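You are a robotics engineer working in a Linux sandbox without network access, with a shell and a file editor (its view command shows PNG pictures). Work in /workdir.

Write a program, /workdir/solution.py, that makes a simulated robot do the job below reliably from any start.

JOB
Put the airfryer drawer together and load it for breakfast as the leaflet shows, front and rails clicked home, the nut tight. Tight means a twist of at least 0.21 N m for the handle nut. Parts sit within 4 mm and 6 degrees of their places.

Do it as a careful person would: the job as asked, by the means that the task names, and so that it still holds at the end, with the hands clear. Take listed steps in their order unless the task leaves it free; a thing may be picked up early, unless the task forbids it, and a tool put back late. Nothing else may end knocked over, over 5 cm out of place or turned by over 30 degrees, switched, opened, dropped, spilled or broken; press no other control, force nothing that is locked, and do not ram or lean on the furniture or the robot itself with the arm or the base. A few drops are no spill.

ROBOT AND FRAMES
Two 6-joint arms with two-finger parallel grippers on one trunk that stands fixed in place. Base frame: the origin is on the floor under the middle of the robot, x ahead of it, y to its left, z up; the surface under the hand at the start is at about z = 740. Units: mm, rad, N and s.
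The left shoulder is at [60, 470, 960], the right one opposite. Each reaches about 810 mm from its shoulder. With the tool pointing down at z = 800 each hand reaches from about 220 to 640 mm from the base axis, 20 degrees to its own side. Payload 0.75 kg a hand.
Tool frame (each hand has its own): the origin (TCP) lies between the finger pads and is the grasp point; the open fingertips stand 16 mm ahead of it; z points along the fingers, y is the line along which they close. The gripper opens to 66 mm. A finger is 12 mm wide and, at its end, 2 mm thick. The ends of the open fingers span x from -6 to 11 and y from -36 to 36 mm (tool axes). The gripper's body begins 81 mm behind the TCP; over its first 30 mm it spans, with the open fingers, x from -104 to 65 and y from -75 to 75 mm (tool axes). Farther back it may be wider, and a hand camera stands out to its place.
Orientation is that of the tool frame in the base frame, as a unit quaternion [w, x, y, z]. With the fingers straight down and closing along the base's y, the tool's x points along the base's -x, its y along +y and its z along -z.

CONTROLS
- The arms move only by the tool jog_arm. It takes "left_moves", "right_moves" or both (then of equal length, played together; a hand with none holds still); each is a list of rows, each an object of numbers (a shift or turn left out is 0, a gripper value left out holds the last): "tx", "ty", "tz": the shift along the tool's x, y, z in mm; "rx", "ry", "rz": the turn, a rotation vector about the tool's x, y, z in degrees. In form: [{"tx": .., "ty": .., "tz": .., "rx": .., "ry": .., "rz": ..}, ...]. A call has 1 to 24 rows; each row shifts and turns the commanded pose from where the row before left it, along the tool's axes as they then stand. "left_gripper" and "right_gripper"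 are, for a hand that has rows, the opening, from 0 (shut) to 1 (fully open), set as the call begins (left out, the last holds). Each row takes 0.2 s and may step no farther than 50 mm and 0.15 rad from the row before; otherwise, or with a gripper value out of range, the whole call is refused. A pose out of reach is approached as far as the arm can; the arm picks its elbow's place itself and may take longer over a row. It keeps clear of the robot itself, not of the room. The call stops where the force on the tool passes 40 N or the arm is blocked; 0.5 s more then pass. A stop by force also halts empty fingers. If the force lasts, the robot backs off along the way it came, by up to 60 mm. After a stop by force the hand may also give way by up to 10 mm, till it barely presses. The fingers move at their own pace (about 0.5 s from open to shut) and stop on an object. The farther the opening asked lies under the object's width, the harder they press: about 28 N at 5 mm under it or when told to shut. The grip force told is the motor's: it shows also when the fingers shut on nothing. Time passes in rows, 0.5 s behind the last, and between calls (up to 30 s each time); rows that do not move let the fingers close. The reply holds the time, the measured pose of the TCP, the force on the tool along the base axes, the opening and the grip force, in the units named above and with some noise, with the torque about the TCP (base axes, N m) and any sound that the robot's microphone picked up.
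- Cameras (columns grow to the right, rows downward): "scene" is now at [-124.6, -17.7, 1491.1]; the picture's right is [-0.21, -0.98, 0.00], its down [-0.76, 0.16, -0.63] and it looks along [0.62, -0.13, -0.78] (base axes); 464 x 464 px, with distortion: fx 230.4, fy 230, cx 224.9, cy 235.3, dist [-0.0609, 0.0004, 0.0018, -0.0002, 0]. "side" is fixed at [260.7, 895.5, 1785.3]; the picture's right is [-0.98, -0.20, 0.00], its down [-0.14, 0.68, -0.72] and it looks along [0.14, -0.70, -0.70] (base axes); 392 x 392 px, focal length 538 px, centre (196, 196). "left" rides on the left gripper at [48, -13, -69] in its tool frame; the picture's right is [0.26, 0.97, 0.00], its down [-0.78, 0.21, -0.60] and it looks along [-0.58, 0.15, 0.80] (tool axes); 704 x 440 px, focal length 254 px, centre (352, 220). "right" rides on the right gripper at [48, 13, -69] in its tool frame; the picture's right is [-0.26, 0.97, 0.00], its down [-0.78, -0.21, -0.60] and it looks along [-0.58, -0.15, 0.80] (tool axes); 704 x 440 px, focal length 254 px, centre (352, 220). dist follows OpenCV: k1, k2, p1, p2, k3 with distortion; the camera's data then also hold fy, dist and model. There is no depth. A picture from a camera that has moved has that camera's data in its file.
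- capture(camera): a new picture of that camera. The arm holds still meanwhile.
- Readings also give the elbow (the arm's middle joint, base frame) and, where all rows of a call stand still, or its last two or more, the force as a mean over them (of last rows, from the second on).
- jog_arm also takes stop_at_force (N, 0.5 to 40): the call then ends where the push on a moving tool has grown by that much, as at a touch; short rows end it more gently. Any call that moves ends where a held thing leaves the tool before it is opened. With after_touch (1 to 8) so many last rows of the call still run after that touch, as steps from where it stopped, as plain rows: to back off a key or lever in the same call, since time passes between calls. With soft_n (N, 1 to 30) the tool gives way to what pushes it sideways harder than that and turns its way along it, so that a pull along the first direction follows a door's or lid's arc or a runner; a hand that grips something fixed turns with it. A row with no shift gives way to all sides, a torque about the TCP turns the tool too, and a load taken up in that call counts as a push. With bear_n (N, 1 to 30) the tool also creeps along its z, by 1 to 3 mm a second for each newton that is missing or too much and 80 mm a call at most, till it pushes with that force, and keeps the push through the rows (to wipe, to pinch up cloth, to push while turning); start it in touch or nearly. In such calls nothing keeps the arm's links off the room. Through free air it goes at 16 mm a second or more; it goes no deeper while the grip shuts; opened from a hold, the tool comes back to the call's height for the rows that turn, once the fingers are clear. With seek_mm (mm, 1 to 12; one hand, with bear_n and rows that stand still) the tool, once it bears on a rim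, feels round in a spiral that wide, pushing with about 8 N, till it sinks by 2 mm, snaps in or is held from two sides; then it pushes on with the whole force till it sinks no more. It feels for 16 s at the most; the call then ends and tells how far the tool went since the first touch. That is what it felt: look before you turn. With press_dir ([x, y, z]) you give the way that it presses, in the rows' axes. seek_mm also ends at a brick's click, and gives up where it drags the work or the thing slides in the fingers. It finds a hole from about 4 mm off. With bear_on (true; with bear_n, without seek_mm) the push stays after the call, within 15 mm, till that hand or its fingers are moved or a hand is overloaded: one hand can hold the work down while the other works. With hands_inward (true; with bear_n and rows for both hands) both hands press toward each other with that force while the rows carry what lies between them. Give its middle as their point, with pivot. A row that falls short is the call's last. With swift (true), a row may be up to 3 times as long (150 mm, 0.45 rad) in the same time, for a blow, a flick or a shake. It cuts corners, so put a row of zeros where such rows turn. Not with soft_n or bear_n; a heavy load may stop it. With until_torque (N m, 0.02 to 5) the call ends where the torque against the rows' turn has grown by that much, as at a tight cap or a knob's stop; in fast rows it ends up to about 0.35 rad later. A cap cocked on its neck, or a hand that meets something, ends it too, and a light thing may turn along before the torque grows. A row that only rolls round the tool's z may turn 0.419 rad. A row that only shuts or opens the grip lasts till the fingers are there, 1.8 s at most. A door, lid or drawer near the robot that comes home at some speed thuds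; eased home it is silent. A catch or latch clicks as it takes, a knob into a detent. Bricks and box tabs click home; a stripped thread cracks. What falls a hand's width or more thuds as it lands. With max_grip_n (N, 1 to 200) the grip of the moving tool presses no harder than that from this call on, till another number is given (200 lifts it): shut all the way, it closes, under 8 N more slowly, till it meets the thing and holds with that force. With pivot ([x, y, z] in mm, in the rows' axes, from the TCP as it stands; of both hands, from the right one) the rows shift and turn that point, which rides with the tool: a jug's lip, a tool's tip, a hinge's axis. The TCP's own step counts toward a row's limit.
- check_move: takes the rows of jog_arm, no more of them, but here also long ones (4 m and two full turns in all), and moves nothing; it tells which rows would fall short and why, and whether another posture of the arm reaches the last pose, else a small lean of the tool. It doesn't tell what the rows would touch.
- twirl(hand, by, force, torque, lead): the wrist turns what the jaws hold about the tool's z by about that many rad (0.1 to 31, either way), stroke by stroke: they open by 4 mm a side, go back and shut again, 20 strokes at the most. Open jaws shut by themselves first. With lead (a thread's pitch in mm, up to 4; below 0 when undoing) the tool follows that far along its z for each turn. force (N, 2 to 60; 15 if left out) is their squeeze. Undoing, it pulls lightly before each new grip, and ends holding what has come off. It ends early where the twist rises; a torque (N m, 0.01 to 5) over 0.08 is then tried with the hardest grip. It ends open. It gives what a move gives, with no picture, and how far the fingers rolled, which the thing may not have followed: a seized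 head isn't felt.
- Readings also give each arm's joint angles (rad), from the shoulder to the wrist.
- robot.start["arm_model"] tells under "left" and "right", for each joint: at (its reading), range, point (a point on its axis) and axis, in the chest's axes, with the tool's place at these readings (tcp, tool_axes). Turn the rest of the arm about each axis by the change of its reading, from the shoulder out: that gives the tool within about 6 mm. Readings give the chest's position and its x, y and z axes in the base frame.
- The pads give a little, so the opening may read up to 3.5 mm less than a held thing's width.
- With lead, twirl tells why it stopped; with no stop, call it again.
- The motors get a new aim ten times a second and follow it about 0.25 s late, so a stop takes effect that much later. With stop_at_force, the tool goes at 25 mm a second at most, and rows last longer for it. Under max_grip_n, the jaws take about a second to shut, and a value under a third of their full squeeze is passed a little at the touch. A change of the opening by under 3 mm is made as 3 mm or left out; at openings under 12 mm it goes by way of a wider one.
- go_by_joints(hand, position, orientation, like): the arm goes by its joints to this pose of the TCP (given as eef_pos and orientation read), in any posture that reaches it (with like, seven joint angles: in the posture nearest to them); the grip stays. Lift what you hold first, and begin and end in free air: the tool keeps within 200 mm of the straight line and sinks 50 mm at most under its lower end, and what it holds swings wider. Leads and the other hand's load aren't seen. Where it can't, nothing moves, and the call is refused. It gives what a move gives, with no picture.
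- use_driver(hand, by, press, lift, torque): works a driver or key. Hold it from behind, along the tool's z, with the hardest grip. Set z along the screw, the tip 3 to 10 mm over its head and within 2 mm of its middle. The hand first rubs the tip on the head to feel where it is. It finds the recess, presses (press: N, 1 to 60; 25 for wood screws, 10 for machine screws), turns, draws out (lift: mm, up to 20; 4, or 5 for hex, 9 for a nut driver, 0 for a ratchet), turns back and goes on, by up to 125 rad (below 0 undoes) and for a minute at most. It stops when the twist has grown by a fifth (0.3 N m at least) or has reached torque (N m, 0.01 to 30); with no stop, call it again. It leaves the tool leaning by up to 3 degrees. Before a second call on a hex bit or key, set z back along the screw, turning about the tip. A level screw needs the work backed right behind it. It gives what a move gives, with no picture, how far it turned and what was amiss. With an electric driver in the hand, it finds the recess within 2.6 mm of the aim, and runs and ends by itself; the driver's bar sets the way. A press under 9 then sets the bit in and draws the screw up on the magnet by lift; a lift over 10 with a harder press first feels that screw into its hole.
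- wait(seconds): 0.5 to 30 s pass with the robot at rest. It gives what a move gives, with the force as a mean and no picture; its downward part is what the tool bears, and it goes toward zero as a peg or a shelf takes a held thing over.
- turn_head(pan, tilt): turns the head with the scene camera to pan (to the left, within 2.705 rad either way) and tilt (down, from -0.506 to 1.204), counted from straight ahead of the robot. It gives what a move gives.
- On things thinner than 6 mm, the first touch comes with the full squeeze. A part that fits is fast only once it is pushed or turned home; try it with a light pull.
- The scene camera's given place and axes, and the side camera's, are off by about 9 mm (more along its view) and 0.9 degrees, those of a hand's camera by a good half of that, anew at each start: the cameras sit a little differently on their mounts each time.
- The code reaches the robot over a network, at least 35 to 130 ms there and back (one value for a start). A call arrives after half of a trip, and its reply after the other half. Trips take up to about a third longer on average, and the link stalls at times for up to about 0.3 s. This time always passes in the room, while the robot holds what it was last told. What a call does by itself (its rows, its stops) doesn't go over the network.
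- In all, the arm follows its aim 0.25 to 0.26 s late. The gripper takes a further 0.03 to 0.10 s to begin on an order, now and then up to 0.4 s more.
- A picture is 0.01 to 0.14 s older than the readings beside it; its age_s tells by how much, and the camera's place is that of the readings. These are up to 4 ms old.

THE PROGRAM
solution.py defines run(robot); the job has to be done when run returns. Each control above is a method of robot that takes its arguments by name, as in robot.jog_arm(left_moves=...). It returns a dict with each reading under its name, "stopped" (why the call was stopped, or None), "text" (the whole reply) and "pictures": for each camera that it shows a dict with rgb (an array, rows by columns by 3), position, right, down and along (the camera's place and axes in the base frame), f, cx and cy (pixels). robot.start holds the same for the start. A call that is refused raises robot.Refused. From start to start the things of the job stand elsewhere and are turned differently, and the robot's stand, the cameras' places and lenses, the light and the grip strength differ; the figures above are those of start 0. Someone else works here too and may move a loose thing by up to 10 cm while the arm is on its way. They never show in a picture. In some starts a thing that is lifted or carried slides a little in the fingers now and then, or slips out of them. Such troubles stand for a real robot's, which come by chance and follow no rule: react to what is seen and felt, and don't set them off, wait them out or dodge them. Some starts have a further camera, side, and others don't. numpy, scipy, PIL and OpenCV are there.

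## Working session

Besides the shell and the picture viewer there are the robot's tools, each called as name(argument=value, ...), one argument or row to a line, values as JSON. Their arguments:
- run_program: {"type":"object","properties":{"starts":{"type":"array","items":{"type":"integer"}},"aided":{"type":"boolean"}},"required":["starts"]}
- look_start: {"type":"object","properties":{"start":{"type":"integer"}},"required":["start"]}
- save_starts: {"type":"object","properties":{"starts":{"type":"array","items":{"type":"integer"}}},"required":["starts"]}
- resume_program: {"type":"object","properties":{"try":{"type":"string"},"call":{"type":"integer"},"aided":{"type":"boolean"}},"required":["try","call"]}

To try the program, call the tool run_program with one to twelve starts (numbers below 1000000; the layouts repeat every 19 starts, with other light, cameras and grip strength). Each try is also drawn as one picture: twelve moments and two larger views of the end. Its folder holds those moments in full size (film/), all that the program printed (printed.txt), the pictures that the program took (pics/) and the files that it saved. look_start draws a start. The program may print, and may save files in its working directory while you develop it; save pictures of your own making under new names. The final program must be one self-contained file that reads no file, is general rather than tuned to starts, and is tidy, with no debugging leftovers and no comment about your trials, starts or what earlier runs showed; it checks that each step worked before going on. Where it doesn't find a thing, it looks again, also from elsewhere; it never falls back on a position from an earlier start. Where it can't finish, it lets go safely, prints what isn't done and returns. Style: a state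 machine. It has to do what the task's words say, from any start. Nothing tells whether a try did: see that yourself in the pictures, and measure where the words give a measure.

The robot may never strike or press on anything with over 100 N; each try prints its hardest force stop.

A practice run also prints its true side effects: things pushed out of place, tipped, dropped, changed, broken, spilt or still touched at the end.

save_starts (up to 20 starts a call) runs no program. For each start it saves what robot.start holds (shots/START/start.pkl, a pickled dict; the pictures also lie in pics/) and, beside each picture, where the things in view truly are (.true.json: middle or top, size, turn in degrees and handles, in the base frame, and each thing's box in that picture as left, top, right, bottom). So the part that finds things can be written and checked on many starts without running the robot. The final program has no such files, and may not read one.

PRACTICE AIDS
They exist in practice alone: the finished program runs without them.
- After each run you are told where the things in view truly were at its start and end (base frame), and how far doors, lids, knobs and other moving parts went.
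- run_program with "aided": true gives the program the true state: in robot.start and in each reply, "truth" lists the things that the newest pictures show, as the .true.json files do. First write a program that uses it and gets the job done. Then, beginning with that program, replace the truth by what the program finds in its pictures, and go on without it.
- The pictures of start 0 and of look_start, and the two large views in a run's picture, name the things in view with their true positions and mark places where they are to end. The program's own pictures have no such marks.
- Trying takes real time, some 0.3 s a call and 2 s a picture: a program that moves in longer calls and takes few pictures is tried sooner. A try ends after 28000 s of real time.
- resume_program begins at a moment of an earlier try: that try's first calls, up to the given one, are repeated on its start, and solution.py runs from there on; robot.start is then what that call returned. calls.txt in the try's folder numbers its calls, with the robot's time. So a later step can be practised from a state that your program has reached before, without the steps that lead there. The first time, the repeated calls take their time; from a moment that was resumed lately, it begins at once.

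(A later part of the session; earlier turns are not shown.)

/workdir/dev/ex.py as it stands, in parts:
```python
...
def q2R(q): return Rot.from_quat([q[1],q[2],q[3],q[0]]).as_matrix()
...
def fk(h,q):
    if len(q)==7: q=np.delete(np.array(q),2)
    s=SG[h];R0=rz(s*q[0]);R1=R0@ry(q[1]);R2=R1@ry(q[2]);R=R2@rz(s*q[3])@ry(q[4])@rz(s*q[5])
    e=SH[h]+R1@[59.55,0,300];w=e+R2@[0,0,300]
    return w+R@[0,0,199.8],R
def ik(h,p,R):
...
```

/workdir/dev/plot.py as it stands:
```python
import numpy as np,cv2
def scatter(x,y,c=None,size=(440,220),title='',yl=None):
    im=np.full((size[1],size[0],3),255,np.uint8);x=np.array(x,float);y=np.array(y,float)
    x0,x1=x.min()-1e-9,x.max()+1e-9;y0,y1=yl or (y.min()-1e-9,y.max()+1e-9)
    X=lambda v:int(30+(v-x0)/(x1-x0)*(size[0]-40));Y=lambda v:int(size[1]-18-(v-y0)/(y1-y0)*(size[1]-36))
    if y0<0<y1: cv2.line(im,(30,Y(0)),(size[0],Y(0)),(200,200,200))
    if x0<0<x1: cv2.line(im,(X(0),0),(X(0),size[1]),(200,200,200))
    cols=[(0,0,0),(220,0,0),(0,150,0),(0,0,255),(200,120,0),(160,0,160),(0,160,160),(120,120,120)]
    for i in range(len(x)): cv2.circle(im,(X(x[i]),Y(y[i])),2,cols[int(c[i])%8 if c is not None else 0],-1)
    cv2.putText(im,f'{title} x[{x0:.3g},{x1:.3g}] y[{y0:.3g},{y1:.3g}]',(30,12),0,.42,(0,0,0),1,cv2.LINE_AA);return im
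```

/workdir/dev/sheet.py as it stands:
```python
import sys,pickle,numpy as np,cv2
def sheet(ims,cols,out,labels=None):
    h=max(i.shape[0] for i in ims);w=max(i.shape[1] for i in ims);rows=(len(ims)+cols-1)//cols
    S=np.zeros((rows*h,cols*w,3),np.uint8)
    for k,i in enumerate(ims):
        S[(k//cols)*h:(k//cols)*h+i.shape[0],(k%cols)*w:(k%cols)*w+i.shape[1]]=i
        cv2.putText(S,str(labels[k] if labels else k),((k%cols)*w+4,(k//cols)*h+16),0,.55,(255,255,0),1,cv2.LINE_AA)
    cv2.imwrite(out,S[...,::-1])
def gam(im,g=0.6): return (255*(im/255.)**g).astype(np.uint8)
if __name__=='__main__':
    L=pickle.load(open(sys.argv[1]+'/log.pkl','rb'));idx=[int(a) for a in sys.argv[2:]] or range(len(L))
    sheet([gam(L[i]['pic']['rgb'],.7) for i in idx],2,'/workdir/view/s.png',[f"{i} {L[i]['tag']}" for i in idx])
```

View /workdir/view/s.png

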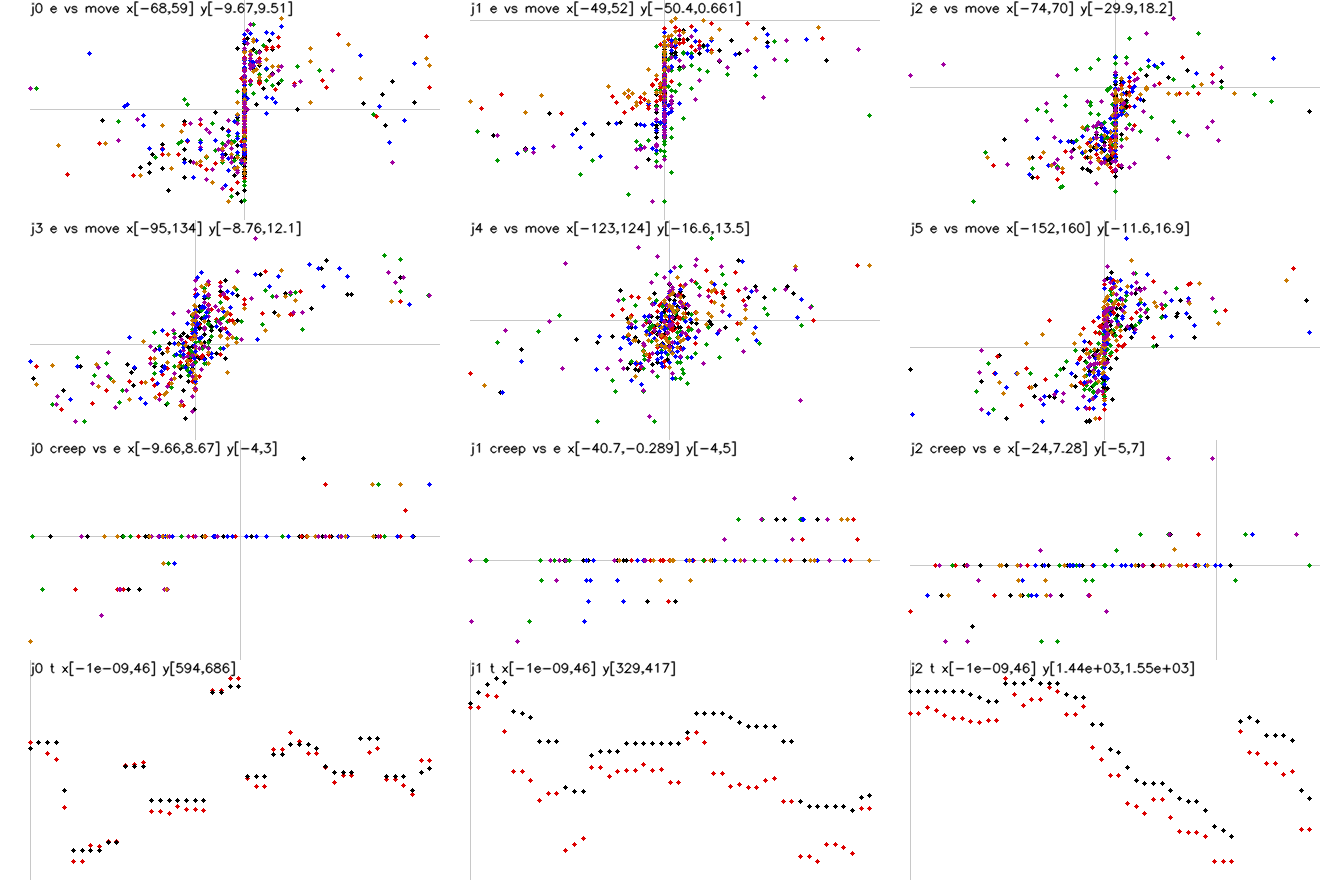

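```bash
cd /workdir/dev; cat > servo1.py <<'EOF'
from ex import *
from plot import *
from sheet import sheet
def jac(h,q):
    p,R=fk(h,q);J=np.zeros((6,6))
    for j in range(6):
        d=np.zeros(6);d[j]=1e-6;p2,R2=fk(h,q+d);J[:3,j]=(p2-p)/1e-6/1000;J[3:,j]=Rot.from_matrix(R2@R.T).as_rotvec()/1e-6
    return J
def load(run):
    rows=[];g=-1
    for h,k,qc,r in pickle.load(open(run+'/servo.pkl','rb')):
        q=np.delete(r[h+'_joint angles'],2);qi=min(ik(h,r[h+'_eef_pos'],q2R(r[h+'_orientation'])),key=lambda x:np.abs(x-q).sum())
        tau=jac(h,qi).T@np.r_[r.get(h+'_mean force',r[h+'_wrist_force']),r[h+'_wrist_torque']];g+=k=='go'
        rows.append(dict(g=g,k=k,qc=qc,q=qi,qr=q,tau=tau,h=h,r=r))
    return rows
if __name__=='__main__':
    rows=load('/workdir/runs/007_start0')
    print((np.array([r['q']-r['qr'] for r in rows])*1e3).std(0))
    np.set_printoptions(precision=1)
    for a,b in zip(rows[:22],rows[1:23]): print(b['k'][0],'dc',(b['qc']-a['qc'])*1e3,'dq',(b['q']-a['q'])*1e3,'e',(b['qc']-b['q'])*1e3,'tau',b['tau'][:3])
    ims=[scatter([(r['qc'][j]-r['q'][j])*1e3 for r in rows],[r['tau'][j] for r in rows],[r['g'] for r in rows],title=f'j{j} tau vs e') for j in range(6)]
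    ims+=[scatter([(b['q'][j]-a['q'][j])*1e3 for a,b in zip(rows,rows[1:]) if b['k']=='jog'],[b['tau'][j] for b in rows if b['k']=='jog'],[b['g'] for b in rows if b['k']=='jog'],title=f'j{j} tau vs move') for j in range(6)]
    sheet(ims,3,'/workdir/view/s.png',[' ']*12)
EOF
python3 servo1.py
```

```text
[0.71 1.07 1.69 1.   1.39 1.16]
j dc [ 10.4  24.6   9.9 -78.2  54.3  26.8] dq [  4.1  25.3  -1.  -75.1  43.8  20.7] e [  3.   -2.6 -13.4  -5.3  10.9   1.5] tau [-0.2 -1.5 -0.7]
w dc [0. 0. 0. 0. 0. 0.] dq [ 4.2  4.6 -1.2 -5.6  9.   3.8] e [ -1.2  -7.2 -12.2   0.3   1.8  -2.3] tau [-0.3 -0.4  1. ]
j dc [-5.4  5.8  3.6  5.9  0.6 10.9] dq [ 0.1  4.   1.4  5.9 -1.7  6.4] e [-6.7 -5.4 -9.9  0.3  4.1  2.2] tau [ 0.2 -1.   0.1]
j dc [-2.9 -0.7 -1.9  4.8  0.3 -2.3] dq [-1.   2.9 -1.4  2.3  4.5  0.2] e [ -8.6  -8.9 -10.4   2.9  -0.1  -0.3] tau [-0. -0.  1.]
j dc [-24.1 -16.7  -3.2   3.7  61.1  49.8] dq [-25.4  -0.7   0.4   5.9  57.1  45.3] e [ -7.3 -24.8 -14.    0.7   3.8   4.2] tau [0.3 1.1 0.4]
j dc [-27.1 -18.9  -1.7  -8.4   4.3   4.3] dq [-29.2 -14.8  -0.9  -6.6   5.8   6.1] e [ -5.2 -28.9 -14.9  -1.1   2.3   2.4] tau [-0.2  2.2  1.2]
w dc [0. 0. 0. 0. 0. 0.] dq [-0.  -1.5  0.6  0.3 -1.9 -0.1] e [ -5.1 -27.4 -15.5  -1.4   4.3   2.5] tau [-0.   1.7 -0.1]
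j dc [ 8.5 -4.4 -1.5 16.3  5.2  5.3] dq [ 1.  -2.7 -0.6 11.7 10.6  5.4] e [  2.3 -29.2 -16.4   3.2  -1.2   2.4] tau [-0.6  2.4  1.6]
j dc [ -0.7  -9.4  -1.    1.9   0.7 -10.1] dq [ 0.4 -9.  -3.4  3.1 -0.1 -0.9] e [  1.1 -29.6 -13.9   2.   -0.3  -6.8] tau [-0.4  1.5 -0.5]
j dc [ 2.4  3.6  1.3 -6.5  5.9 -4. ] dq [ 2.2 -1.2  0.8 -4.   5.5 -6.9] e [  1.3 -24.8 -13.5  -0.6   0.   -3.9] tau [-0.6  1.5  1.3]
w dc [0. 0. 0. 0. 0. 0.] dq [ 0.4  0.4 -1.8  0.1  1.4  0.3] e [  0.9 -25.3 -11.7  -0.6  -1.3  -4.2] tau [-0.1  1.5  1. ]
j dc [  38.1  -27.3   25.8   17.  -114.6  -43. ] dq [  39.   -23.6   10.7   17.  -104.9  -38.2] e [ -0.1 -29.    3.4  -0.7 -11.   -9.1] tau [ 0.2 -0.2 -3.6]
j dc [  0.5   2.7  -9.8 -22.1   4.   -9.3] dq [  0.2  -0.5   1.3 -16.5  -4.4 -16.5] e [  0.3 -25.7  -7.7  -6.4  -2.6  -1.9] tau [-0.2  1.2  0.1]
j dc [ 0.9  3.  -6.6  2.   9.8 -2.4] dq [ 0.1  0.8 -1.5 -1.6  2.   0.5] e [  1.2 -23.5 -12.8  -2.7   5.2  -4.8] tau [-0.2  1.4 -0.4]
j dc [-24.5  33.9   3.2  72.9 -30.2 -96.7] dq [-17.6  16.6   0.9  66.2 -21.7 -94.7] e [ -5.7  -6.2 -10.5   3.9  -3.2  -6.8] tau [-0.  -0.1  1.7]
w dc [0. 0. 0. 0. 0. 0.] dq [-0.6  1.9 -1.2  2.9 -0.1 -1.6] e [-5.1 -8.1 -9.3  1.  -3.1 -5.2] tau [0.2 0.  2. ]
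j dc [ -1.1  -4.5   7.8   3.9 -32.6 -23.9] dq [ -0.3  -1.2   2.6   2.5 -29.6 -21.3] e [ -5.9 -11.3  -4.1   2.4  -6.1  -7.8] tau [ 0.5 -0.3  0.9]
j dc [ 3.5  2.7 -2.6 -0.   3.6  3.7] dq [-0.1  0.5 -0.1  0.  -0.4 -0.1] e [-2.3 -9.1 -6.6  2.3 -2.1 -3.9] tau [-0.2 -0.1  1.5]
j dc [ -1.4   0.3 -14.3   6.7 -13.   17.2] dq [ 0.4  2.4 -8.   7.6 -8.9  9.8] e [ -4.  -11.2 -12.9   1.4  -6.2   3.6] tau [0.5 0.7 3.3]
w dc [0. 0. 0. 0. 0. 0.] dq [-0.5  0.9 -1.8  1.8 -0.2  0.9] e [ -3.5 -12.1 -11.1  -0.4  -6.    2.8] tau [0.1 0.8 3.1]
j dc [ -0.5   2.7   4.9   3.1  -7.  -12.1] dq [  0.1   0.1   0.1   2.9 -14.   -3. ] e [-4.2 -9.5 -6.3 -0.3  1.  -6.3] tau [ 0.1 -0.2  1.1]
j dc [ 59.6  -2.6 -24.8   1.8   2.8  76.9] dq [ 54.2  -0.7 -15.4  -0.4   6.4  66.6] e [  1.2 -11.4 -15.6   1.9  -2.6   4. ] tau [-0.4  1.1  3.6]
```

View /workdir/view/s.png

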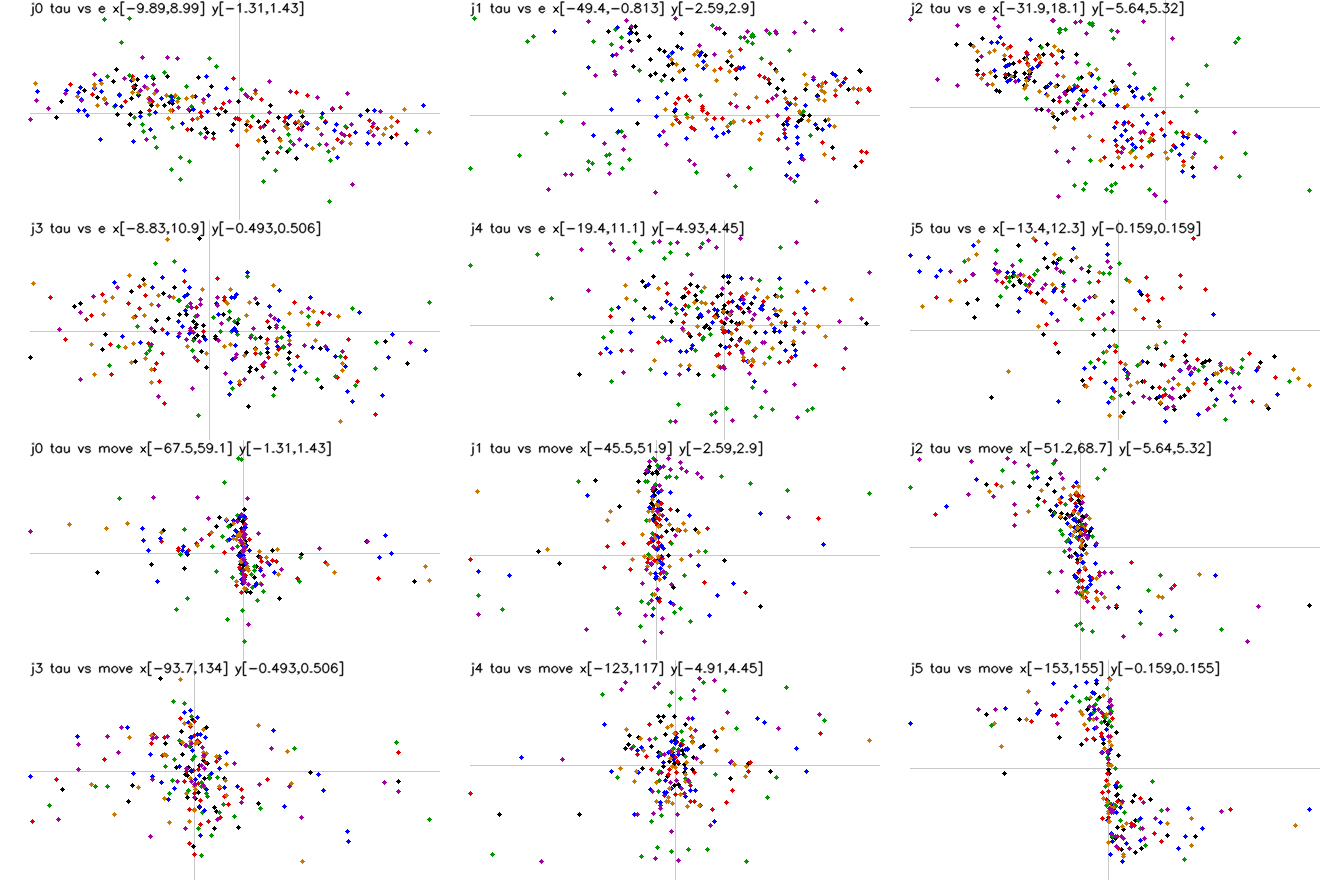

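```bash
cd /workdir; ls; ls src dev runs; wc -l src/* dev/*.py
```

```text
dev
pics
runs
shots
solution.py
src
start0
view
dev:
__pycache__
crop.py
ex.py
fin0.py
fin1.pkl
fin1.py
fit0.pkl
fit0.py
fit1.pkl
fit1.py
kin0.py
kin1.py
leaf.py
ov0.py
plot.py
servo0.py
servo1.py
shapes0.py
sheet.py

runs:
002_start0
003_start0
004_start0
005_start0
006_start0
006_start1
006_start2
006_start3
006_start4
006_start5
006_start6
006_start7
007_start0
007_start1

src:
a_geom.py
b_shape.py
   91 src/a_geom.py
  112 src/b_shape.py
    7 dev/crop.py
  102 dev/ex.py
   21 dev/fin0.py
   71 dev/fin1.py
   84 dev/fit0.py
   10 dev/fit1.py
   17 dev/kin0.py
   32 dev/kin1.py
   13 dev/leaf.py
   39 dev/ov0.py
   10 dev/plot.py
   23 dev/servo0.py
   23 dev/servo1.py
   49 dev/shapes0.py
   12 dev/sheet.py
  716 total
```

```bash
cd /workdir; cat src/a_geom.py src/b_shape.py; cat dev/ex.py
```

```text
import itertools

import cv2
import numpy as np
from scipy.spatial import ConvexHull

DEG = np.pi / 180
UP = np.array([0., 0., 1.])


# ---------------------------------------------------------------- poses

def rot(v):
    """Rotation matrix of a rotation vector."""
    return cv2.Rodrigues(np.asarray(v, float))[0]


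def rotvec(R):
    """Rotation vector of a rotation matrix."""
    v = np.array([R[2, 1] - R[1, 2], R[0, 2] - R[2, 0], R[1, 0] - R[0, 1]]) / 2
    s, c = np.linalg.norm(v), (np.trace(R) - 1) / 2
    if s < 1e-5 and c < 0:
        return cv2.Rodrigues(np.ascontiguousarray(R))[0].ravel()
    return v * (np.arctan2(s, c) / s) if s > 1e-12 else v


def rx(a):
    c, s = np.cos(a), np.sin(a)
    return np.array([[1, 0, 0], [0, c, -s], [0, s, c]])


def ry(a):
    c, s = np.cos(a), np.sin(a)
    return np.array([[c, 0, s], [0, 1, 0], [-s, 0, c]])


def rz(a):
    c, s = np.cos(a), np.sin(a)
    return np.array([[c, -s, 0], [s, c, 0], [0, 0, 1]])


def pose(p=(0, 0, 0), R=np.eye(3)):
    T = np.eye(4)
    T[:3, :3], T[:3, 3] = R, p
    return T


def inv(T):
    return pose(-T[:3, :3].T @ T[:3, 3], T[:3, :3].T)


def apply(T, points):
    return np.asarray(points, float) @ T[:3, :3].T + T[:3, 3]


def nudge(T, d):
    """T shifted by d[:3] and turned about its own origin by d[3:], both along the base's axes."""
    return pose(T[:3, 3] + d[:3], rot(d[3:]) @ T[:3, :3])


def between(A, B):
    """The nudge that takes A to B."""
    return np.r_[B[:3, 3] - A[:3, 3], rotvec(B[:3, :3] @ A[:3, :3].T)]


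def skew(v):
    return np.array([[0, -v[2], v[1]], [v[2], 0, -v[0]], [-v[1], v[0], 0]])


def unit(v):
    v = np.asarray(v, float)
    return v / np.maximum(np.linalg.norm(v, axis=-1, keepdims=True), 1e-12)


def wrap(a, period=2 * np.pi):
    return (a + period / 2) % period - period / 2


def yaw_of(T):
    return np.arctan2(T[1, 0], T[0, 0])


def from_quaternion(q):
    q = unit(q)
    return np.eye(3) + 2 * q[0] * skew(q[1:]) + 2 * skew(q[1:]) @ skew(q[1:])


def to_quaternion(R):
    v = rotvec(R)
    a = np.linalg.norm(v)
    return [float(x) for x in (np.cos(a / 2), *(unit(v) * np.sin(a / 2)))]
# ---------------------------------------------------------------- shapes

def box(x0, x1, y0, y1, z0, z1):
    return np.array(list(itertools.product((x0, x1), (y0, y1), (z0, z1))), float)


def ring(r, z, x=0., y=0., n=28):
    a = np.arange(n) * 2 * np.pi / n
    return np.c_[x + r * np.cos(a), y + r * np.sin(a), np.full(n, float(z))]


def lathe(*steps, x=0., y=0., n=28):
    return np.vstack([ring(r, z, x, y, n) for r, z in steps])


def round_rectangle(a, b, r, z, n=5):
    t = np.linspace(0, np.pi / 2, n)
    return np.vstack([np.c_[sx * (a - r) + r * np.cos(t + k * np.pi / 2), sy * (b - r) + r * np.sin(t + k * np.pi / 2),
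                            np.full(n, float(z))] for k, (sx, sy) in enumerate(((1, 1), (-1, 1), (-1, -1), (1, -1)))])


def rectangle(x0, x1, y0, y1, z):
    return np.array([(x0, y0, z), (x1, y0, z), (x1, y1, z), (x0, y1, z)], float)


def planes_of(points):
    eq = ConvexHull(points).equations
    return eq[np.unique(np.round(eq, 4), axis=0, return_index=True)[1]]


class Shape:
    """A part as convex solids that hide what lies behind them, and as edges sampled in points.

    Each sample has the normals of its two faces, and a tone: -1 where the part is darker than what
    lies beyond the edge, 1 where it is lighter, 0 where either may be."""

    def __init__(self, step=3.):
        self.step, self.solids, self.corners, self.rows = step, [], [], []

    def _sample(self, a, b, n1, n2, sharp, tone, weight):
        length = np.linalg.norm(b - a)
        n = max(1, int(round(length / self.step)))
        for k in range(n):
            self.rows.append(np.r_[a + (b - a) * (k + .5) / n, (b - a) / length, n1, n2, sharp, tone, weight, length / n])

    def block(self, points):
        """A convex solid whose edges aren't looked for."""
        self.solids.append(planes_of(points))
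        self.corners.append(np.asarray(points, float))
        return self

    def outline(self, points, tone=0, crease=.5, weight=1.):
        """The edges of a convex solid that hides nothing."""
        points = np.asarray(points, float)
        hull = ConvexHull(points)
        for f, (corners, beside) in enumerate(zip(hull.simplices, hull.neighbors)):
            for k, g in enumerate(beside):
                n1, n2 = hull.equations[f, :3], hull.equations[g, :3]
                if g > f and n1 @ n2 < .99999:
                    a, b = points[np.sort(np.delete(corners, k))]
                    self._sample(a, b, n1, n2, crease * (n1 @ n2 < .6), tone, weight)
        return self

    def solid(self, points, **how):
        return self.block(points).outline(points, **how)

    def mark(self, loop, normal=UP, tone=0, weight=1.):
        """A convex loop on a face: a hole's rim or a patch of another colour."""
        loop, normal = np.asarray(loop, float), np.asarray(normal, float)
        for a, b in zip(loop, np.roll(loop, -1, 0)):
            out = unit(np.cross(b - a, normal))
            out *= np.sign(out @ (a - loop.mean(0)))
            self._sample(a, b, normal, out, -1, tone, weight)
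        return self

    def done(self):
        rows = np.array(self.rows).reshape(-1, 16)
        buried = np.zeros(len(rows), bool)
        for eq in self.solids:
            for own, other in ((rows[:, 6:9], rows[:, 9:12]), (rows[:, 9:12], rows[:, 6:9])):
                beyond = rows[:, :3] + .2 * unit(other - own * np.sum(own * other, 1, keepdims=True)) - .05 * own
                depth = (beyond @ eq[:, :3].T + eq[:, 3]).max(1)
                flush = (depth < 0) & (((beyond + .15 * own) @ eq[:, :3].T + eq[:, 3]).max(1) > 0)
                buried |= flush & (rows[:, 12] >= 0)
            buried |= (rows[:, :3] @ eq[:, :3].T + eq[:, 3]).max(1) < -.1
        rows = rows[~buried]
        self.point, self.along, self.n1, self.n2 = (rows[:, k:k + 3] for k in (0, 3, 6, 9))
        self.sharp, self.tone, self.weight, self.length = rows[:, 12:].T
        self.balls = [(c.mean(0), np.linalg.norm(c - c.mean(0), axis=1).max()) for c in self.corners]
        self.all = np.vstack(self.corners)
        self.centre = (self.all.min(0) + self.all.max(0)) / 2
        self.radius = np.linalg.norm(self.all - self.centre, axis=1).max()
        return self

    def hides(self, eye, points, margin=-.25):
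        """Which points lie behind this shape as seen from eye (all in the shape's frame)."""
        hidden = np.zeros(len(points), bool)
        ray = points - eye
        way = unit(ray)
        for eq, (centre, radius) in zip(self.solids, self.balls):
            near = np.flatnonzero(np.linalg.norm(np.cross(way, centre - eye), axis=1) < radius + abs(margin))
            if len(near):
                start, slope = eq[:, :3] @ eye + eq[:, 3] - margin, ray[near] @ eq[:, :3].T
                t = -start / np.where(np.abs(slope) < 1e-9, 1e-9, slope)
                enter = np.where(slope <= -1e-9, t, 0).max(1)
                leave = np.where(slope > -1e-9, t, 1).min(1)
                hidden[near] |= np.maximum(enter, 0) < np.minimum(leave, 1)
        return hidden

    def distance(self, points):
        """About how far points (in the shape's frame) lie outside it."""
        return np.min([(points @ eq[:, :3].T + eq[:, 3]).max(1) for eq in self.solids], axis=0)
"""exploration helpers"""
import numpy as np, pickle, os, sys
from scipy.spatial.transform import Rotation as Rot
np.set_printoptions(precision=2,suppress=True,linewidth=170)
def q2R(q): return Rot.from_quat([q[1],q[2],q[3],q[0]]).as_matrix()
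def R2q(R):
    q=Rot.from_matrix(R).as_quat(); return [float(q[3]),float(q[0]),float(q[1]),float(q[2])]
DOWN=np.diag([-1.,1,-1])
def rz(a): c,s=np.cos(a),np.sin(a); return np.array([[c,-s,0],[s,c,0],[0,0,1.]])
def ry(a): c,s=np.cos(a),np.sin(a); return np.array([[c,0,s],[0,1.,0],[-s,0,c]])
def rx(a): c,s=np.cos(a),np.sin(a); return np.array([[1.,0,0],[0,c,-s],[0,s,c]])
D=np.pi/180
SH={'left':np.array([60,470,960.]),'right':np.array([60,-470,960.])}
SG={'left':-1,'right':1}
LO=np.array([-3.054,-1.815,0.035,-3.054,-1.83,-3.054]);HI=np.array([3.054,1.22,3.106,3.054,2.199,3.054])
def fk(h,q):
    if len(q)==7: q=np.delete(np.array(q),2)
    s=SG[h];R0=rz(s*q[0]);R1=R0@ry(q[1]);R2=R1@ry(q[2]);R=R2@rz(s*q[3])@ry(q[4])@rz(s*q[5])
    e=SH[h]+R1@[59.55,0,300];w=e+R2@[0,0,300]
    return w+R@[0,0,199.8],R
def ik(h,p,R):
    s=SG[h];w=np.array(p)-R@[0,0,199.8]-SH[h];q0=np.arctan2(w[1],w[0]);r=np.hypot(w[0],w[1]);d=np.hypot(r,w[2])
    L1=np.hypot(59.55,300);a0=np.arctan2(59.55,300);c=(d*d-L1*L1-300**2)/(2*L1*300)
    if abs(c)>1: return []
    b=np.arccos(c);q2=b+a0;q1=np.arctan2(r,w[2])-np.arctan2(300*np.sin(b),L1+300*np.cos(b))-a0
    M=(rz(q0)@ry(q1+q2)).T@R;out=[]
    for sg in(1,-1):
        q4=sg*np.arccos(np.clip(M[2,2],-1,1));q3=np.arctan2(sg*M[1,2],sg*M[0,2]);q5=np.arctan2(sg*M[2,1],-sg*M[2,0])
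        q=np.array([s*q0,q1,q2,s*q3,q4,s*q5])
        if (q>LO).all() and (q<HI).all(): out.append(q)
    return out
CAMP={'left':np.array([48,-13,-69.]),'right':np.array([48,13,-69.])}
def _c(r,d):
    r=np.array(r);d=np.array(d);U,_,V=np.linalg.svd(np.c_[r,d,np.cross(r,d)]);return U@V
CAMR={'left':_c([.26,.97,0],[-.78,.21,-.6]),'right':_c([-.26,.97,0],[-.78,-.21,-.6])}
def lookat(h,cam,tgt,px=(352,110),pref=None):
    """tool poses putting tgt at pixel px from camera place cam; sorted by tool clearance"""
    cam=np.array(cam,float);v=np.array(tgt)-cam;v/=np.linalg.norm(v)
    u=CAMR[h]@[(px[0]-352)/254.5,(px[1]-220)/254.5,1];u/=np.linalg.norm(u)
    R0=Rot.align_vectors([v],[u])[0].as_matrix();out=[]
    for a in np.arange(0,360,10):
        R=Rot.from_rotvec(v*a*D).as_matrix()@R0;p=cam-R@CAMP[h]
        for q in ik(h,p,R):
            if q[2]>0.4 and (q>LO+.1).all() and (q<HI-.1).all():
                out.append((abs(q[3])*.5+abs(q[5])*.3 if pref is None else pref(p,R,q),p,R,q))
    out.sort(key=lambda t:t[0]);return out
class Ex:
    def __init__(s,robot): s.r=robot;s.last=robot.start;s.log=[]
    def pose(s,h): return np.array(s.last[h+'_eef_pos']),q2R(s.last[h+'_orientation'])
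    def upd(s,r):
        s.last=r;return r
    def go(s,h,p,R,q=None):
        kw={}
        if q is not None: kw['like']=[float(x) for x in np.insert(q,2,0)]
        try:
            r=s.upd(s.r.go_by_joints(hand=h,position=[float(x) for x in p],orientation=R2q(R),**kw))
            print('go',h,np.array(p),'->',r[h+'_eef_pos'],r['stopped']);return True
        except s.r.Refused as e:
            print('refused',h,p,e);return False
    def cap(s,h,tag=''):
        r=s.r.capture(camera=h);pic=r['pictures'][h]
        s.log.append(dict(cam=h,tag=tag,pic=pic,truth=r.get('truth'),read={k:v for k,v in s.last.items() if k not in('pictures','text','truth')}))
        print('cap',len(s.log)-1,h,tag);return pic
    def look(s,h,cam,tgt,tag='',**k):
        o=lookat(h,cam,tgt,**k)
        if not o: print('no pose',cam,tgt);return
        _,p,R,q=o[0]
        if s.go(h,p,R,q): s.upd(s.r.wait(seconds=0.5)); return s.cap(h,tag)
    def save(s): pickle.dump(s.log,open('log.pkl','wb'))
HAND=[(0,36,16),(0,-36,16),(-104,75,-81),(-104,-75,-81),(65,75,-81),(65,-75,-81),(70,0,-60)]
def orbit(e,h,tgt,views,tag,zmin=800,px=(352,110),boxes=()):
    tgt=np.array(tgt,float)
    def pref(p,R,q):
        pts=[p+R@np.array(x) for x in HAND]+[p-R[:,2]*200]
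        lo=min(x[2] for x in pts);bad=lo<zmin or min(x[2] for x in pts[2:])<850
        for b in boxes:
            bad=bad or any(b[0]<x[0]<b[1] and b[2]<x[1]<b[3] and x[2]<b[4] for x in pts)
        return (1000 if bad else 0)+abs(q[3])*.5+abs(q[5])*.3
    for az,el,d0 in views:
        n=np.array([np.cos(az*D)*np.cos(el*D),np.sin(az*D)*np.cos(el*D),np.sin(el*D)])
        for d in np.arange(d0,d0+120,10):
            o=lookat(h,tgt+d*n,tgt,px=px,pref=pref)
            if o and o[0][0]<1000: break
        else: print('none',tag,az,el);continue
        _,p,R,q=o[0]
        p0,R0=e.pose(h)
        if p0[2]<900: e.move(h,p0+[0,0,910-p0[2]],R0)
        up=p+[0,0,max(0,920-p[2])]
        if not e.go(h,up,R,q):
            continue
        e.move(h,p,R);e.move(h,p,R)
        e.cap(h,f'{tag} az{az} el{el} d{d}')
def move(s,h,p,R,step=25,**kw):
    p0,R0=s.pose(h);dp=np.array(p)-p0;rv=Rot.from_matrix(R0.T@R).as_rotvec()
    n=int(max(1,np.ceil(np.linalg.norm(dp)/step),np.ceil(np.linalg.norm(rv)/.12)));rows=[]
    for k in range(n):
        t=(R0@Rot.from_rotvec(rv*k/n).as_matrix()).T@dp/n;r=rv/n/D
        rows.append(dict(zip(('tx','ty','tz','rx','ry','rz'),map(float,[*t,*r]))))
    r=s.upd(s.r.jog_arm(**{h+'_moves':rows+[{'tz':0}]},**kw))
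    if r['stopped']: print('stopped',r['stopped'])
    return r
Ex.move=move
```

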